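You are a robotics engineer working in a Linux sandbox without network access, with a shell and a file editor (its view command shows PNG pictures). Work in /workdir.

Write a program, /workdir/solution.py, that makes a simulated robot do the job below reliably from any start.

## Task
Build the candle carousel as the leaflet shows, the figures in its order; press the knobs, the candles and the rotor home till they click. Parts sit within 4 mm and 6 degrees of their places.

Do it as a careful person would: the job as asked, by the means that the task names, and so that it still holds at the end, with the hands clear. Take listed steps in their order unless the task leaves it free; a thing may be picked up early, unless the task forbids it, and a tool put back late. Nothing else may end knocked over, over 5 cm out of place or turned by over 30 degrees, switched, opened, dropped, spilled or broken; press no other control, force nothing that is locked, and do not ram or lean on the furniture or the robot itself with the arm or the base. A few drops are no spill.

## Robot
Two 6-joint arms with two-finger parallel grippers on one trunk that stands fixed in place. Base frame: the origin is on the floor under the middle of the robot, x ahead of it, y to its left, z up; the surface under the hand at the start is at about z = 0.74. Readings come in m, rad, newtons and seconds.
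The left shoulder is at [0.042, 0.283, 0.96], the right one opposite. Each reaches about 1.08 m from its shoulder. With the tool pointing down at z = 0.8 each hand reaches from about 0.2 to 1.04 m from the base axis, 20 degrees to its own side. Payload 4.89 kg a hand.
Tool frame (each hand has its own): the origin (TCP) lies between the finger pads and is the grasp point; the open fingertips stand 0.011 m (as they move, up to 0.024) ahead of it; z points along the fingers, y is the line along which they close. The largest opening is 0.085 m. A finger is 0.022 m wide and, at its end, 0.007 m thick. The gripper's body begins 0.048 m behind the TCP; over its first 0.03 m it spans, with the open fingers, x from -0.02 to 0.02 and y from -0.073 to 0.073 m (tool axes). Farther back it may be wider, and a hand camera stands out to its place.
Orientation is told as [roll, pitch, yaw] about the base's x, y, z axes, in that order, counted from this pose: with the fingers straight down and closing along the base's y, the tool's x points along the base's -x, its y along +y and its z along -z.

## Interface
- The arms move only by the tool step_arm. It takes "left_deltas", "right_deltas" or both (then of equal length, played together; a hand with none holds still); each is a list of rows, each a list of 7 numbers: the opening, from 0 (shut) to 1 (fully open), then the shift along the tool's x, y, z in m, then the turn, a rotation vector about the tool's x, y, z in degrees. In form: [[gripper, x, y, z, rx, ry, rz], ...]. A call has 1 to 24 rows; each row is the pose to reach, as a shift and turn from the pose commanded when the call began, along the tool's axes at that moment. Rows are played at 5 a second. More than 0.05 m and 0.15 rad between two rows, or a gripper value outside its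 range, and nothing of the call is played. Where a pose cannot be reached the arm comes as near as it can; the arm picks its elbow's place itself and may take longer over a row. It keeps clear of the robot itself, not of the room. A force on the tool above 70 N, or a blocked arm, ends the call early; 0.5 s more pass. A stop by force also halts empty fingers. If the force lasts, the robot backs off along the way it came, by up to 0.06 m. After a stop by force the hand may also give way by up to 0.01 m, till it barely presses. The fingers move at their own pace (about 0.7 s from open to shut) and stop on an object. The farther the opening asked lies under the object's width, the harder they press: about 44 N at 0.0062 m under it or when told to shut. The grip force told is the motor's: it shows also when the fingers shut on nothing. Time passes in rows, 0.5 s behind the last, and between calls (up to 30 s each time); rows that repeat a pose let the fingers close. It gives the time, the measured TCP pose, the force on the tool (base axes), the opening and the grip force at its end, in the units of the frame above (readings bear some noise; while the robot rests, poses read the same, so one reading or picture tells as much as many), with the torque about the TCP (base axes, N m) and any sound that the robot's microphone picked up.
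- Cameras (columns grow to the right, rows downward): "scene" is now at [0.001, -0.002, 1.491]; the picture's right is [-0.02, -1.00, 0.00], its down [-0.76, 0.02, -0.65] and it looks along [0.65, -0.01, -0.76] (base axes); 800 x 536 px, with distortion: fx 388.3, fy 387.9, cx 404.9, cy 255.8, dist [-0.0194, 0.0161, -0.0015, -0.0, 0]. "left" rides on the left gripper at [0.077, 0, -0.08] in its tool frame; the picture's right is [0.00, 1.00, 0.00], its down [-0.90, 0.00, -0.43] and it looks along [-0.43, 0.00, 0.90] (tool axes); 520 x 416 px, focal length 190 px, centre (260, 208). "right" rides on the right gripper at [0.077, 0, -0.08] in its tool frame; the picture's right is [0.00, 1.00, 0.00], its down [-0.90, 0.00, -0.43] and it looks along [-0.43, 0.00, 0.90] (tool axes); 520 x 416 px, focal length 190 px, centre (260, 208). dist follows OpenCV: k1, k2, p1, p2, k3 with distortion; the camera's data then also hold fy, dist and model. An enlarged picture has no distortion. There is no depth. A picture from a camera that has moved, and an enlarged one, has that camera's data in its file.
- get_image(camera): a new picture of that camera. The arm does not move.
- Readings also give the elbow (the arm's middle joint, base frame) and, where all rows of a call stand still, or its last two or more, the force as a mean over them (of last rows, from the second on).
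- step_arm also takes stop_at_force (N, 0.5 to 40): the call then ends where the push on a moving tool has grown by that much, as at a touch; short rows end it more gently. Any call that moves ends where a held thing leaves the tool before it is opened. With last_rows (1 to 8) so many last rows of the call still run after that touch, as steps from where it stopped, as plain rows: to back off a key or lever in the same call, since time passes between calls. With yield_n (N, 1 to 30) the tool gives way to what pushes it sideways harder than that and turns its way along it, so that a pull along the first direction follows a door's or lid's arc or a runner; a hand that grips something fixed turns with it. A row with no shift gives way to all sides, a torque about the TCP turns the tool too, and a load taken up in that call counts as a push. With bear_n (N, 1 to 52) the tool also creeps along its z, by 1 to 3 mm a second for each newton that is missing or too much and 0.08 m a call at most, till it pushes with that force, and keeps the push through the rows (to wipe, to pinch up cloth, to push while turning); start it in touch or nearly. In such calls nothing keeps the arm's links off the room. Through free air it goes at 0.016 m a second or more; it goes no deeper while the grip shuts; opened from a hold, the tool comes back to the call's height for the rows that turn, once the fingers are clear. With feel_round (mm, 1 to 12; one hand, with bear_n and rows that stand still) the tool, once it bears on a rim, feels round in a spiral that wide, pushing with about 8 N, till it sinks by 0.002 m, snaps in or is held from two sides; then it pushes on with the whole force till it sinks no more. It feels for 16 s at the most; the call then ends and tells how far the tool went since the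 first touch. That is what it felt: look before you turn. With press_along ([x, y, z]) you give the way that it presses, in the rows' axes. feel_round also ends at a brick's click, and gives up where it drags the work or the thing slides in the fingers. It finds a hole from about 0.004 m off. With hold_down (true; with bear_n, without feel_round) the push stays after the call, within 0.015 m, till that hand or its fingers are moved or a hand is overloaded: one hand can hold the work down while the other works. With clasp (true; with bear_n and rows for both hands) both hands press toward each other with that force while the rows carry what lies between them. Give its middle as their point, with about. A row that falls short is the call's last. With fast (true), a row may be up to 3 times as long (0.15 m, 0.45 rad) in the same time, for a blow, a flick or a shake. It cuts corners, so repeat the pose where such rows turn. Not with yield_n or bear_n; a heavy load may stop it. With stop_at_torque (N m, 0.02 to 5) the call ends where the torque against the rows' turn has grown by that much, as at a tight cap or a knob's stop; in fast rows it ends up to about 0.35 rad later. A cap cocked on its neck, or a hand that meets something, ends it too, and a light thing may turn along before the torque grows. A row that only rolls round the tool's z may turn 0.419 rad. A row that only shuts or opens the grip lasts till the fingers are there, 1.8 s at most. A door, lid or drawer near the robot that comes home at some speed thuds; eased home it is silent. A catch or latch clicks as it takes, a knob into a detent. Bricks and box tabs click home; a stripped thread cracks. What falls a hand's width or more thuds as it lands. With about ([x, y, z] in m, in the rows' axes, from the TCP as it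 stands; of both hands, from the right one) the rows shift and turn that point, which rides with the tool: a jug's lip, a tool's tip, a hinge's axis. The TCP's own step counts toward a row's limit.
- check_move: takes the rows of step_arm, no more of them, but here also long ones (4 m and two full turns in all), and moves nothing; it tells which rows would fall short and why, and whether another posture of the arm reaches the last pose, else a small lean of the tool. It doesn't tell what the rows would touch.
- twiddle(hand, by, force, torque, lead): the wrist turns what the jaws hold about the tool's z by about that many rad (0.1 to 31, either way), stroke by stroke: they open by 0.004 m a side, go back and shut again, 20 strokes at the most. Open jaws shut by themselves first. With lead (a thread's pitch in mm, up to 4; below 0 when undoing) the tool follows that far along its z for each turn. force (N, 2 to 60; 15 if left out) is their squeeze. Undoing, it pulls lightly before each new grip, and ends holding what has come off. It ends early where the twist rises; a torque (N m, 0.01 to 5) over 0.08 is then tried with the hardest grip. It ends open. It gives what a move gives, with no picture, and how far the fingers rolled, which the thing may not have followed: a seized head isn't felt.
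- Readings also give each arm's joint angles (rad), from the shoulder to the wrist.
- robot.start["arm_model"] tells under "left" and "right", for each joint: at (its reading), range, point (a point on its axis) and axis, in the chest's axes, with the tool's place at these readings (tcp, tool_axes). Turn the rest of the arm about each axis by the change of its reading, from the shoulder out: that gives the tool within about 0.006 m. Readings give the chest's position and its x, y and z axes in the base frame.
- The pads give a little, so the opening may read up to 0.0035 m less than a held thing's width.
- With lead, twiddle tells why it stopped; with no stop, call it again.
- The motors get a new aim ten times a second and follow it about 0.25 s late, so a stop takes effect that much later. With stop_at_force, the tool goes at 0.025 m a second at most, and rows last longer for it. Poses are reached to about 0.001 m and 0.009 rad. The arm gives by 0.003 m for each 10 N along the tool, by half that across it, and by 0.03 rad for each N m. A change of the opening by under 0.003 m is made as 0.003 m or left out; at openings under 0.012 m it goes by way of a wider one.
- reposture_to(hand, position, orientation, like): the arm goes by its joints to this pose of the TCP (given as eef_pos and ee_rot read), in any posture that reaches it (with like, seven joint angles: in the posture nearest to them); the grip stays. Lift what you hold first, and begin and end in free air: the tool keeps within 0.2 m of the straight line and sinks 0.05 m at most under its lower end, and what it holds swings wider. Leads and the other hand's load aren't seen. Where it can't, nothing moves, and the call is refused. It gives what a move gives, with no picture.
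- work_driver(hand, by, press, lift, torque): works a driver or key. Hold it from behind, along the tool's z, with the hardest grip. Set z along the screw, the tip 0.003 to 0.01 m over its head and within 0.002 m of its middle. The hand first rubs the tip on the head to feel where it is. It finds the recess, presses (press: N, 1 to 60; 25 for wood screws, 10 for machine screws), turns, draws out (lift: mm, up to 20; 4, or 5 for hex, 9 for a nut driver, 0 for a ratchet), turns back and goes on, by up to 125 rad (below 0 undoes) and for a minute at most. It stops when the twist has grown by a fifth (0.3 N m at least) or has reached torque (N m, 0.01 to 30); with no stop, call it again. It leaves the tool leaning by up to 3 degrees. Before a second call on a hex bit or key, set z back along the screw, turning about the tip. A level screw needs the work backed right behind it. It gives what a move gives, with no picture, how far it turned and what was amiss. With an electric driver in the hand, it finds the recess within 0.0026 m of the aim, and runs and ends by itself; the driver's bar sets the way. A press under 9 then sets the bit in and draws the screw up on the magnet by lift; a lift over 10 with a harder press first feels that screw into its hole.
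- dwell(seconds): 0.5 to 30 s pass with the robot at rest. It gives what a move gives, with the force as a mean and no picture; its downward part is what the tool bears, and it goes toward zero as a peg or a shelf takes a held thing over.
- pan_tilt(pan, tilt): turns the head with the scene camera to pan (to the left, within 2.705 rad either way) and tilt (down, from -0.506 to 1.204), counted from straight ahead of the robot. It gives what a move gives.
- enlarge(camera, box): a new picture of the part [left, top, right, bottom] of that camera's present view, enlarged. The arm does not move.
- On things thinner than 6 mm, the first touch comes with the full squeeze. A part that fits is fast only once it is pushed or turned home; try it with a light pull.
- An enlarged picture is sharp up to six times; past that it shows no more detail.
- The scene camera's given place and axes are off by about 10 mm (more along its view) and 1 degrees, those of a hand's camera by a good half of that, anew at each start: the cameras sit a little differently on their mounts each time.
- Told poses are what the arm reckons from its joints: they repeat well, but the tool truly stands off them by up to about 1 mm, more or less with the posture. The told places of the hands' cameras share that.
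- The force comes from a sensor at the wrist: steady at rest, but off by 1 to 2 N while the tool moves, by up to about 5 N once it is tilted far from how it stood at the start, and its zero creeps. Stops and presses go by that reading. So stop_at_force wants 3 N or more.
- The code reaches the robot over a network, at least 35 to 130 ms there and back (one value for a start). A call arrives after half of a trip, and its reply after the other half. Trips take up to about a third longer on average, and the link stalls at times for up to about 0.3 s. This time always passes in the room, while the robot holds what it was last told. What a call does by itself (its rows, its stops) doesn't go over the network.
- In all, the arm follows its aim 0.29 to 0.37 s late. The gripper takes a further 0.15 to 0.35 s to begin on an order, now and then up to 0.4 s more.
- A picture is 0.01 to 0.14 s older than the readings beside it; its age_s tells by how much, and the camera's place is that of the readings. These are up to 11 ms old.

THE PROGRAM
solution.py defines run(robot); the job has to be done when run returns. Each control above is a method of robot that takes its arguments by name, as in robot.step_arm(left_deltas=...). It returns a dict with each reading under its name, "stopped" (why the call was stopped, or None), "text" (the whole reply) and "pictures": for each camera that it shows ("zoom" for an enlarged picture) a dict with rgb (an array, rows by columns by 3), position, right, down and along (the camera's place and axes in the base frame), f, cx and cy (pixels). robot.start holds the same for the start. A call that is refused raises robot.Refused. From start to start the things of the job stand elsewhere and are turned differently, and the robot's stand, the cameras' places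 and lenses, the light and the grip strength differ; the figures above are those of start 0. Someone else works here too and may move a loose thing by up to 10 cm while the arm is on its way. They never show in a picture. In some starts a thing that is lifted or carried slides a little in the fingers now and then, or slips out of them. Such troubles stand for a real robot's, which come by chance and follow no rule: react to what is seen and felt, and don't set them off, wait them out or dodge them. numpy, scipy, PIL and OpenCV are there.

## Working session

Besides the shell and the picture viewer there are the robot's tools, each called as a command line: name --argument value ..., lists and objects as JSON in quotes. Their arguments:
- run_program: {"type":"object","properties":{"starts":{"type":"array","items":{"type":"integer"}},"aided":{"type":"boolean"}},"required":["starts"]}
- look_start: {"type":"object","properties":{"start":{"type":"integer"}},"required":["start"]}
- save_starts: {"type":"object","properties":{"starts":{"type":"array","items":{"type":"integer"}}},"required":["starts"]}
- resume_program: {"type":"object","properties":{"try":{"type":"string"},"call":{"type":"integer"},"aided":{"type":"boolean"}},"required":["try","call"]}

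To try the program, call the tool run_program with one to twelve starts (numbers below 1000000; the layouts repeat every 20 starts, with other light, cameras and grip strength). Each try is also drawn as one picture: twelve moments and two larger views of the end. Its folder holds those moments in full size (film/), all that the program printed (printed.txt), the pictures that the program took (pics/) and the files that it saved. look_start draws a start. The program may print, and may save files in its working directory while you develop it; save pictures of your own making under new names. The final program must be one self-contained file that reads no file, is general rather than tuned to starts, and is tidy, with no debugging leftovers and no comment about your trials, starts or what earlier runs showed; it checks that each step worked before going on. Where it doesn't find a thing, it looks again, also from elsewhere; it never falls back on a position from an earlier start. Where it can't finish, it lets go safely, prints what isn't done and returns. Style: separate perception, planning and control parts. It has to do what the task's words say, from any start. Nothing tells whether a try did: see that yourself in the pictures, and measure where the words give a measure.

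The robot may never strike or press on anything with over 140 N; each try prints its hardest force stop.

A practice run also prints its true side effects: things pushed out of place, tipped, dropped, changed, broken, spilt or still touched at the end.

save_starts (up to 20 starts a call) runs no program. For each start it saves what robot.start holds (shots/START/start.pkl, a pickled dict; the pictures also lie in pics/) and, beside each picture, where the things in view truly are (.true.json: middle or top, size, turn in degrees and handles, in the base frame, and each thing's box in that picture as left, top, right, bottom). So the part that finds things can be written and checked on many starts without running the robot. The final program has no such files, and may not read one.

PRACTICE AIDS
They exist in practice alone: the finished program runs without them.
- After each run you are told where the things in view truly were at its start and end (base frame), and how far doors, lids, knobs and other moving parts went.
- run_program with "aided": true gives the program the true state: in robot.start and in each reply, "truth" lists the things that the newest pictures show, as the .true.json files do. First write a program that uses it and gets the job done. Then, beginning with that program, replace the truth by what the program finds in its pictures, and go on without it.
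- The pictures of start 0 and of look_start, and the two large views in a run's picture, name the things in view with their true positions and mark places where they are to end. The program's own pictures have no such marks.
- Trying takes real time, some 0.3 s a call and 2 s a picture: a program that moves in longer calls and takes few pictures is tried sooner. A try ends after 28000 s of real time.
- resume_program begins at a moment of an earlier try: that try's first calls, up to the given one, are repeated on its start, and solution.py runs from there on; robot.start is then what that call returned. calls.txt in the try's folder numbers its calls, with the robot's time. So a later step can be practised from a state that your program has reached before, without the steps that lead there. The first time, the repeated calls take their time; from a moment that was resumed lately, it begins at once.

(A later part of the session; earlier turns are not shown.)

View /workdir/tmp/a.png

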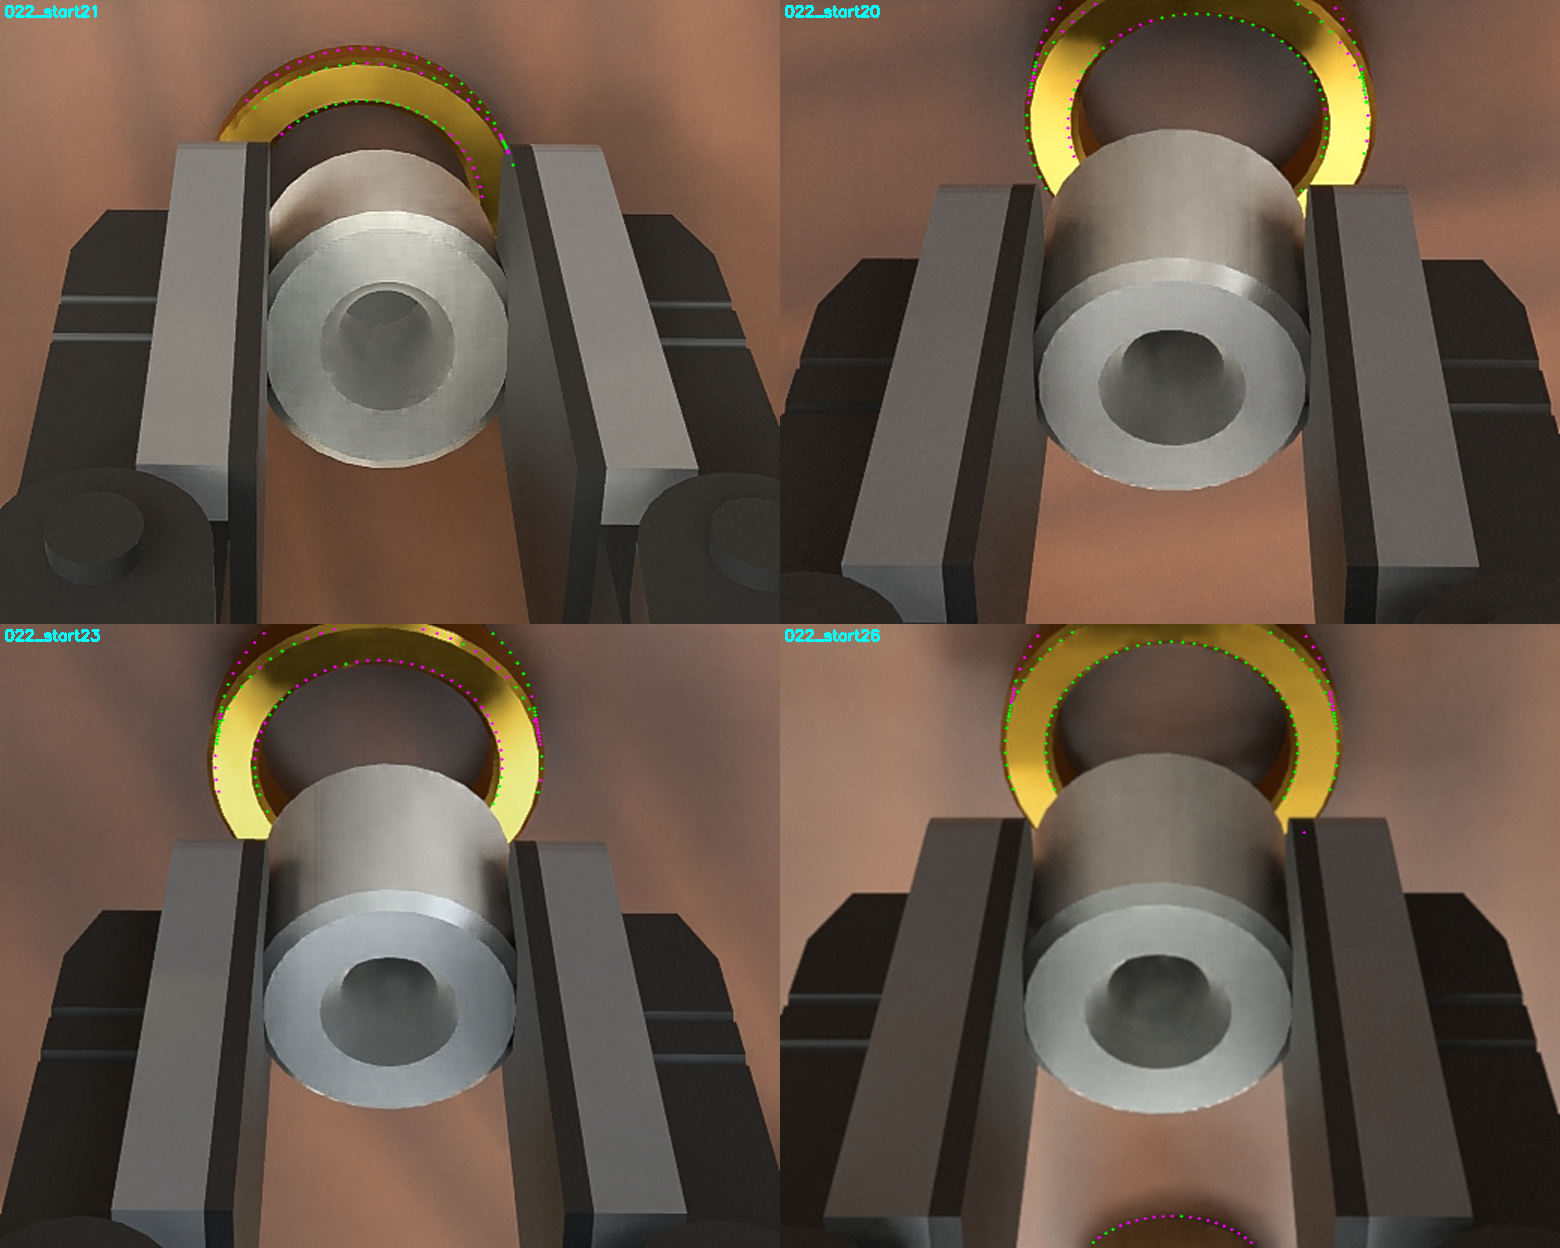

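```bash
cd /workdir; ls; wc -l src/*.py
```

```text
build.py
mk
pics
runs
shots
solution.py
src
start0
tmp
   113 src/arm.py
     5 src/fallen.py
    90 src/geometry.py
    67 src/job.py
    54 src/kinematics.py
    31 src/leaflet.py
   158 src/parts.py
   406 src/planner.py
   269 src/scene.py
   233 src/search.py
   174 src/shapes.py
   332 src/skills.py
   307 src/vision.py
  2239 total
```

```bash
cd /workdir; cat src/geometry.py src/shapes.py src/parts.py src/leaflet.py
```

```text
import functools
import itertools
import re
from collections import Counter
from dataclasses import dataclass

import cv2
import numpy as np
from scipy import ndimage
from scipy.spatial import cKDTree
from scipy.spatial.transform import Rotation

# ======================================================================================
# Geometry. Poses are 4 x 4 matrices; lengths are in metres and angles in radians.
# ======================================================================================

MM = 1e-3
DEG = np.pi / 180
UP = np.array([0.0, 0.0, 1.0])


def make_pose(position=(0, 0, 0), axes=None):
    pose = np.eye(4)
    pose[:3, 3] = position
    if axes is not None:
        pose[:3, :3] = axes
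    return pose


def turn(vector):
    return cv2.Rodrigues(np.asarray(vector, float))[0]


def turn_vector(axes):
    return Rotation.from_matrix(axes).as_rotvec()


def about_z(angle):
    return turn([0, 0, angle])


def inverse(pose):
    return make_pose(-pose[:3, :3].T @ pose[:3, 3], pose[:3, :3].T)


def transform(pose, points):
    return np.asarray(points) @ pose[:3, :3].T + pose[:3, 3]


def shifted(pose, shift):
    return make_pose(pose[:3, 3] + shift, pose[:3, :3])


def nudged(pose, step):
    """The pose shifted by step[:3] and turned about its own origin by step[3:]."""
    return make_pose(pose[:3, 3] + step[:3], turn(step[3:]) @ pose[:3, :3])


def offset(start, end):
    """The step that nudges one pose into another."""
    return np.r_[end[:3, 3] - start[:3, 3], turn_vector(end[:3, :3] @ start[:3, :3].T)]


def between(start, end, share):
    return nudged(start, share * offset(start, end))


def unit(vector):
    return vector / np.maximum(np.linalg.norm(vector, axis=-1, keepdims=True), 1e-12)


def heading(vector):
    return np.arctan2(vector[1], vector[0])


def wrap(angle, period=2 * np.pi):
    return (angle + period / 2) % period - period / 2


def lean_of(pose):
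    return np.arccos(np.clip(pose[2, 2], -1, 1))


def upright(position, yaw=0.0):
    return make_pose(position, about_z(yaw))


def tool_axes(yaw, tilt=0.0):
    """Fingers down, tipped by `tilt` toward the heading `yaw`; the camera trails behind."""
    return about_z(yaw) @ turn([0, -tilt, 0]) @ np.diag([-1.0, 1.0, -1.0])
from geometry import *
# ======================================================================================
# Shapes: solids that can tell their outline as a camera sees it.
# ======================================================================================


class Lathe:
    """A turned solid about a vertical axis, given in mm.

    profile: (radius, height) from foot to top; rims: circles that show as edges;
    bore: (radius, from height, to height) of a hole along the axis.
    """

    def __init__(self, profile, rims=(), bore=None, at=(0, 0)):
        self.profile = np.array(profile, float) * MM
        self.rims = np.array(rims, float).reshape(-1, 2) * MM
        self.bore = None if bore is None else np.array(bore, float) * MM
        self.at = np.array([*at, 0.0]) * MM
        self.radius = self.profile[:, 0].max()
        self.low, self.high = self.profile[[0, -1], 1]
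        self.centre = self.at + UP * (self.low + self.high) / 2
        self.reach = np.hypot(self.radius, (self.high - self.low) / 2)
        self.shell = np.vstack([self.ring(radius, height, 6 * MM)[0] for radius, height in self.profile])

    def contains(self, points, margin=0.0):
        local = points - self.at
        radial, height = np.hypot(local[..., 0], local[..., 1]), local[..., 2]
        wall = np.interp(height, self.profile[:, 1], self.profile[:, 0])
        inside = (radial < wall - margin) & (height > self.low + margin) & (height < self.high - margin)
        if self.bore is not None:
            radius, low, high = self.bore
            inside &= ~((radial < radius + margin) & (height > low - margin) & (height < high + margin))
        return inside

    def cuts(self, points, eye, margin):
        rays = unit(eye - points)
        first = np.maximum(np.sum((self.centre - points) * rays, axis=1) - self.reach, 0.3 * MM)
        depths = first[:, None] + np.linspace(0, 1, 60) ** 1.6 * 2 * self.reach
        return self.contains(points[:, None] + depths[..., None] * rays[:, None], margin).any(axis=1)

    def ring(self, radius, height, spacing):
        count = int(np.clip(2 * np.pi * radius / spacing, 12, 72))
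        angle = np.arange(count) * 2 * np.pi / count
        outward = np.c_[np.cos(angle), np.sin(angle), np.zeros(count)]
        return self.at + radius * outward + height * UP, outward

    def edges(self, eye, spacing):
        """Points and tangents of the rims and of the silhouette from `eye`."""
        points, tangents = [], []
        for radius, height in self.rims:
            ring, outward = self.ring(radius, height, spacing)
            points.append(ring)
            tangents.append(np.cross(UP, outward))
        closed = np.vstack([[0, self.low], self.profile, [0, self.high]])
        runs = np.diff(closed, axis=0)
        normals = unit(np.c_[runs[:, 1], -runs[:, 0]])
        for k, (radius, height) in enumerate(self.profile):
            if len(self.rims) and np.abs(self.rims - [radius, height]).max(axis=1).min() < 1e-5:
                continue
            ring, outward = self.ring(radius, height, spacing)
            below, above = (np.sum((n[0] * outward + n[1] * UP) * (eye - ring), axis=1) > 0
                            for n in normals[k:k + 2])
            points.append(ring[below != above])
            tangents.append(np.cross(UP, outward)[below != above])
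        local = eye - self.at
        for start, run, normal in zip(closed, runs, normals):
            length = np.linalg.norm(run)
            if normal[0] < 0.2 or length < 0.5 * spacing:
                continue
            cosine = (start[0] - normal[1] / normal[0] * (local[2] - start[1])) / max(np.hypot(*local[:2]), 1e-9)
            if abs(cosine) >= 1:
                continue
            count = int(np.clip(length / spacing, 1, 30))
            line = start + np.outer((np.arange(count) + 0.5) / count, run)
            for side in (-1, 1):
                angle = heading(local) + side * np.arccos(cosine)
                outward = np.array([np.cos(angle), np.sin(angle), 0])
                points.append(self.at + np.outer(line[:, 0], outward) + np.outer(line[:, 1], UP))
                tangents.append(np.tile((run[0] * outward + run[1] * UP) / length, (count, 1)))
        return np.vstack(points), np.vstack(tangents)

    def surface(self, spacing):
        outline = np.vstack([self.profile, [0, self.high]])
        travel = np.r_[0, np.cumsum(np.linalg.norm(np.diff(outline, axis=0), axis=1))]
        stops = np.linspace(0, travel[-1], int(travel[-1] / spacing) + 2)
        radii, heights = (np.interp(stops, travel, column) for column in outline.T)
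        return np.vstack([self.ring(r, h, spacing)[0] for r, h in zip(radii, heights)])


class Block:
    """A box between two corners (mm) in a frame of its own."""

    def __init__(self, low, high, frame=None):
        self.corners = np.sort(np.array([low, high], float), axis=0) * MM
        self.frame = np.eye(4) if frame is None else frame
        self.into = inverse(self.frame)
        self.middle = self.corners.mean(axis=0)
        self.half = self.corners[1] - self.middle
        self.centre = transform(self.frame, self.middle)
        self.reach = np.linalg.norm(self.half)
        self.vertices = transform(self.frame, list(itertools.product(*self.corners.T)))

    @property
    def shell(self):
        return self.edges(None, 0.02)[0] if self.reach > 0.05 else self.vertices

    def cuts(self, points, eye, margin):
        start = transform(self.into, points) - self.middle
        run = transform(self.into, eye) - self.middle - start + 1e-12
        near, far = np.sort([(side * (self.half - margin) - start) / run for side in (-1, 1)], axis=0)
        return np.maximum(near.max(axis=1), 0) < np.minimum(far.min(axis=1), 1)

    def distance(self, points):
        excess = np.abs(transform(self.into, points) - self.middle) - self.half
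        return np.linalg.norm(np.maximum(excess, 0), axis=-1) + np.minimum(excess.max(axis=-1), 0)

    def edges(self, eye, spacing):
        pairs = [[a, b] for a, b in itertools.combinations(range(8), 2) if a ^ b in (1, 2, 4)]
        return straight_edges(self.vertices[pairs], spacing)

    def surface(self, spacing):
        ticks = [np.linspace(low, high, int((high - low) / spacing) + 2) for low, high in self.corners.T]
        grid = np.stack(np.meshgrid(*ticks), axis=-1).reshape(-1, 3)
        return transform(self.frame, grid[np.isclose(np.abs(grid - self.middle), self.half).any(axis=1)])


class Vane:
    """A flat and convex plate, given by the corners of its middle plane and its thickness in metres."""

    def __init__(self, corners, thickness):
        self.centre = corners.mean(axis=0)
        self.reach = np.linalg.norm(corners - self.centre, axis=1).max() + thickness
        following = np.roll(corners, -1, axis=0)
        normal = unit(np.cross(corners[1] - corners[0], corners[2] - corners[1]))
        faces = [side * thickness / 2 * normal for side in (-1, 1)]
        self.shell = np.vstack([corners + face for face in faces])
        self.sides = [ends for face in faces for ends in zip(corners + face, following + face)]
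        self.outward = np.vstack([unit(np.cross(following - corners, normal)), normal, -normal])
        self.bounds = (self.shell @ self.outward.T).max(axis=0)

    def cuts(self, points, eye, margin):
        run = (eye - points) @ self.outward.T + 1e-12
        shares = (self.bounds - margin - points @ self.outward.T) / run
        return np.where(run < 0, shares, 0).max(axis=1).clip(0) < np.where(run > 0, shares, 1).min(axis=1).clip(max=1)

    def edges(self, eye, spacing):
        return straight_edges(self.sides, spacing)

    def surface(self, spacing):
        rim = self.edges(None, 1.5 * spacing)[0]
        return np.vstack([rim, (rim[::2] + self.centre) / 2])


def straight_edges(ends, spacing):
    """Points and tangents along straight edges, each given by its two ends."""
    points, tangents = [], []
    for start, end in ends:
        count = int(np.clip(np.linalg.norm(end - start) / spacing, 1, 30))
        points.append(start + np.outer((np.arange(count) + 0.5) / count, end - start))
        tangents.append(np.tile(unit(end - start), (count, 1)))
    return np.vstack(points), np.vstack(tangents)


def hidden_by(solids, points, eye, margin=0.15 * MM):
    """Which points are cut off from the eye by the solids (all in one frame)."""
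    hidden = np.zeros(len(points), bool)
    rays = unit(eye - points)
    for solid in solids:
        along = np.sum((solid.centre - points) * rays, axis=1)
        miss = np.linalg.norm(points + along[:, None] * rays - solid.centre, axis=1)
        near = np.flatnonzero((miss < solid.reach) & (along > -solid.reach) & ~hidden)
        if len(near):
            hidden[near] = solid.cuts(points[near], eye, margin)
    return hidden
from shapes import *
# ======================================================================================
# The kit: shapes and colours of its parts (mm, origin under the middle of the foot).
# ======================================================================================


@dataclass(eq=False)
class Kind:
    """A sort of thing.

    marks: (colour, points in mm); margins: (colour, points that lack it); symmetry: how often it repeats
    in a turn, 0 if it is round; wheel: round as a whole, so that only details show how it is turned.
    """
    name: str
    solids: list
    marks: list
    margins: tuple = ()
    symmetry: int = 0
    wheel: bool = False

    def __post_init__(self):
        self.cloud = np.vstack([solid.surface(max(4 * MM, solid.reach / 25)) for solid in self.solids])
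        self.radius = np.hypot(*self.cloud[:, :2].T).max()
        self.height = self.cloud[:, 2].max()
        self.middle = UP * self.height / 2
        self.hull = Block(self.cloud.min(axis=0) / MM, self.cloud.max(axis=0) / MM)


def circle(radius, height, count=8, phase=0.0):
    angle = phase + np.arange(count) * 2 * np.pi / count
    return np.c_[radius * np.cos(angle), radius * np.sin(angle), np.full(count, float(height))]


def column(radius, *heights):
    return np.vstack([circle(radius, height, 6) for height in heights])


def patch(xs, ys, height):
    return np.array([(x, y, height) for x in xs for y in ys], float)


def tube(outer, inner, low, high, at=(0, 0)):
    return Lathe([(outer, low), (outer, high)], [(outer, high), (inner, high)], (inner, low, high), at)


def blade(angle):
    pitch = about_z(angle) @ turn([BLADE_PITCH, 0, 0])
    corners = np.array([(13, -4.2, 0), (70, -16, 0), (76, 0, 0), (70, 16, 0), (13, 4.2, 0)]) * MM
    return Vane(corners @ pitch.T + UP * 12 * MM, 1.5 * MM)


BLADE_PITCH = 28 * DEG
SOCKET_PLACES = np.array([(74, 0), (-74, 0)])
CUP_PLACES = np.array([(52.7, 62.8), (-52.7, 62.8), (-52.7, -62.8), (52.7, -62.8)])
PEG_PLACES = circle(36, 0, 3, 30 * DEG)[:, :2]
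RACK_FLOOR = 5
RACK_PLACES = {"spindle": [(0, 0)], "post": [(-69, 0), (69, 0)],
               "candle": [(-69, 51.5), (-23, 51.5), (23, 51.5), (69, 51.5)]}

BASE = Kind(
    "base",
    [Lathe([(99.8, 0), (99.8, 14.7), (96, 18.4)], [(96, 18.4)]), tube(14.45, 10.95, 18.4, 24.5),
     *(tube(11.3, 6.3, 18.4, 31.8, place) for place in SOCKET_PLACES),
     *(tube(10.8, 7.65, 18.4, 31.1, place) for place in CUP_PLACES)],
    [("walnut", np.vstack([circle(35, 18), circle(58, 18, 12), circle(94, 18, 16)]))],
    ("walnut", circle(116, 10, 16)), symmetry=2, wheel=True)
BEARING = Kind(
    "bearing",
    [Lathe([(9, 0), (10, 1), (10, 17), (9, 18)], [(4.85, 18)], (4.0, 5, 18))],
    [("white", column(6.5, 6, 15))], ("white", np.vstack([circle(17, 9), circle(4, 34, 4)])))
SPINDLE = Kind(
    "spindle",
    [Lathe([(1.2, 0), (3, 2), (3, 174), (2, 175)], [(2, 175)]), Lathe([(8, 15), (8, 21)], [(8, 21)])],
    [("brass", circle(5.5, 19))], ("brass", circle(15, 18)))
TURNTABLE = Kind(
    "turntable",
    [Lathe([(51.9, 0), (51.9, 5.2), (51.3, 6)], [(51.3, 6)]), tube(8.8, 3.8, 6, 24),
     *(Lathe([(2.9, 6), (2.9, 15), (2, 16)], [(2, 16)], at=place) for place in PEG_PLACES)],
    [("pale", np.vstack([circle(25, 6), circle(46, 6, 16)]))], ("pale", circle(61, 3, 16)), symmetry=3, wheel=True)
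GNOME = Kind(
    "gnome",
    [Lathe([(10.8, 0), (11.9, 1), (11.8, 12.5), (8, 28), (6.3, 30), (7.4, 32), (7.5, 36.5), (5.8, 40), (0.9, 52)],
           [(6.3, 30), (5.8, 40)])],
    [("red", np.vstack([column(8, 5, 14), column(1.5, 44)]))], ("red", circle(19, 10)))
SNOWMAN = Kind(
    "snowman",
    [Lathe([(10.2, 0), (12, 3), (12, 15), (7.4, 22.7), (9, 27.3), (8.8, 32), (7, 37), (8.9, 37), (8.9, 38.6),
            (6, 38.6), (6, 47)], [(6, 47)])],
    [("white", column(9, 5, 12)), ("black", column(3, 43))], ("white", circle(19, 10)))
FIR = Kind(
    "fir",
    [Lathe([(11, 0), (11.9, 1), (11.9, 11.2), (8.4, 21.2), (10.4, 21.9), (5.6, 34.4), (7.4, 34.9), (0.9, 52)])],
    [("green", np.vstack([column(8, 5, 14), column(3, 28), column(1.5, 42)]))], ("green", circle(19, 10)))
POST = Kind(
    "post",
    [Lathe([(5, 0), (6, 1), (6, 14), (7.8, 14), (8.9, 19.5), (6.9, 26), (8.3, 47), (8.1, 75), (7.8, 98), (6.6, 115),
            (8.4, 123), (7.4, 126), (3.95, 126), (3.95, 147), (3, 148)], [(3, 148)])],
    [("beech", column(3, 25, 50, 75, 100, 120))], ("beech", np.vstack([circle(17, 45), circle(17, 100)])))
CROSSBAR = Kind(
    "crossbar",
    [Block((-88, -12, 0), (88, 12, 10)),
     *(Lathe([(radius, 9.9), (radius, 10)], [(radius, 10)], at=(x, 0))
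       for x, radius in ((-74, 4.8), (0, 4.4), (74, 4.8)))],
    [("walnut", patch((-83, -55, -20, 20, 55, 83), (-7, 7), 8))],
    ("walnut", np.vstack([patch((-70, -25, 25, 70), (-22, 22), 5), patch((-97, 97), (-5, 5), 5)])), symmetry=2)
KNOB = Kind(
    "knob",
    [Lathe([(8, 0), (9, 1), (9, 15), (6.5, 20), (2, 25)], [(4.5, 0)], (4, 0, 13))],
    [("red", np.vstack([column(6, 4, 13), column(1.5, 21)]))],
    ("red", np.vstack([circle(15, 8), circle(12, 23), circle(4, -7, 4), circle(3, 32, 4)])))
CANDLE = Kind(
    "candle",
    [Lathe([(6, 0), (7, 1), (7, 63), (4, 66)], [(4, 66)])],
    [("red", column(3.5, 25, 42, 59))], ("red", circle(14, 42)))
ROTOR = Kind(
    "rotor",
    [Lathe([(13, 0), (14, 1), (14, 20), (7.9, 22), (7.9, 38), (4, 42)], [(14, 20), (4, 42), (3.6, 0)], (3.4, 0, 15)),
     *(blade(k * np.pi / 4) for k in range(8))],
    [("walnut", np.vstack([column(9, 18), column(4, 34)]))], ("walnut", circle(30, 14, 16)), symmetry=8, wheel=True)
RACK = Kind(
    "rack",
    [Block((-90, -20, 0), (90, 72, 20))],
    [("pale", patch((-82, -45, 0, 45, 82), (-13, 25, 66), 20)),
     ("red", np.array([(x, y, z) for x, y in RACK_PLACES["candle"] for z in (35, 60)]))],
    ("pale", np.vstack([patch((-60, 0, 60), (-32, 84), 10), patch((-102, 102), (0, 50), 10)])), symmetry=1)

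# The room that the spindle may lean into as long as no crossbar holds it, and that which the figures go round in.
SWAY = Kind("sway", [Lathe([(5, 30), (19, 175)])], [])
ROUND = Kind("round", [Lathe([(48, 6), (48, 21), (45, 44), (42, 53), (37, 58)])], [])

# A leaflet stand: a plate, and a sheet that leans back along x from the plate's front edge.
STAND_PLATE = Block((-95, -210, 0), (95, 210, 3))
STAND_SHEET = Block((-2, -210, 0), (2, 210, 299), make_pose((-95 * MM, 0, 4 * MM), turn([0, 30 * DEG, 0])))
STAND = Kind("leaflet stand", [STAND_PLATE, STAND_SHEET], [], symmetry=1)

CAMERA_BLOCKS = [Block((63, -17, -118), (102, 17, -80)), Block((30, -7, -128), (70, 7, -100))]


def finger_reach(opening):
    """How far the fingertips stand ahead of the TCP: they swing on 57 mm links."""
    sine = (opening / 2 - 5.3 * MM) / (57.15 * MM)
    return 24 * MM - 57.15 * MM * (0.9957 - np.sqrt(1 - sine ** 2))


@functools.lru_cache(64)
def hand_blocks(opening):
    """The gripper as (block, wanted extra room) in the tool frame."""
    half, tip = opening / 2 / MM, finger_reach(opening) / MM
    knuckle = 66 + 7 * opening / 0.085
    blocks = [(Block((-20, -41, -96), (20, 41, -47)), 3 * MM),
              (Block((-55, -17, -120), (-30, 17, -79)), 4 * MM),
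              *((block, 5 * MM) for block in CAMERA_BLOCKS)]
    for side in (-1, 1):
        blocks += [(Block((-11, side * half, tip - 38), (11, side * (half + 7.5), tip)), 0.0),
                   (Block((-11, side * (half + 6), tip - 42), (11, side * (half + 13.5), tip - 6)), 0.0),
                   (Block((-18, side * (half + 1), -60), (18, side * (half + 37), tip - 41)), 2 * MM),
                   (Block((-15, side * 30, -96), (15, side * knuckle, tip - 66)), 3 * MM)]
    return blocks
from parts import *
# ======================================================================================
# The leaflet's steps, in their order.
# ======================================================================================


@dataclass(eq=False)
class Step:
    """One part going onto its host (an earlier step; None for the base).

    place: where its foot ends in the host's frame, and depth: how far it slides to get there (mm).
    """
    kind: Kind
    host: "Step"
    place: tuple
    depth: float
    clicks: bool = False


BEARING_STEP = Step(BEARING, None, (0, 0, 18.4), 6.1)
SPINDLE_STEP = Step(SPINDLE, BEARING_STEP, (0, 0, 5), 13)
TURNTABLE_STEP = Step(TURNTABLE, SPINDLE_STEP, (0, 0, 21), 154)
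FIGURE_STEPS = [Step(kind, TURNTABLE_STEP, (*PEG_PLACES[peg], 6), 10) for kind, peg in ((GNOME, 1), (SNOWMAN, 0), (FIR, 2))]
POST_STEPS = [Step(POST, None, (*place, 18.4), 13.4) for place in SOCKET_PLACES]
CROSSBAR_STEP = Step(CROSSBAR, None, (0, 0, 144.4), 22)
KNOB_STEPS = [Step(KNOB, post, (0, 0, 136), 12, clicks=True) for post in POST_STEPS]
CANDLE_STEPS = [Step(CANDLE, None, (*place, 18.4), 12.7, clicks=True) for place in CUP_PLACES]
ROTOR_STEP = Step(ROTOR, SPINDLE_STEP, (0, 0, 160), 15, clicks=True)

LEAFLET = [BEARING_STEP, SPINDLE_STEP, TURNTABLE_STEP, *FIGURE_STEPS, *POST_STEPS, CROSSBAR_STEP,
           *KNOB_STEPS, *CANDLE_STEPS, ROTOR_STEP]
```

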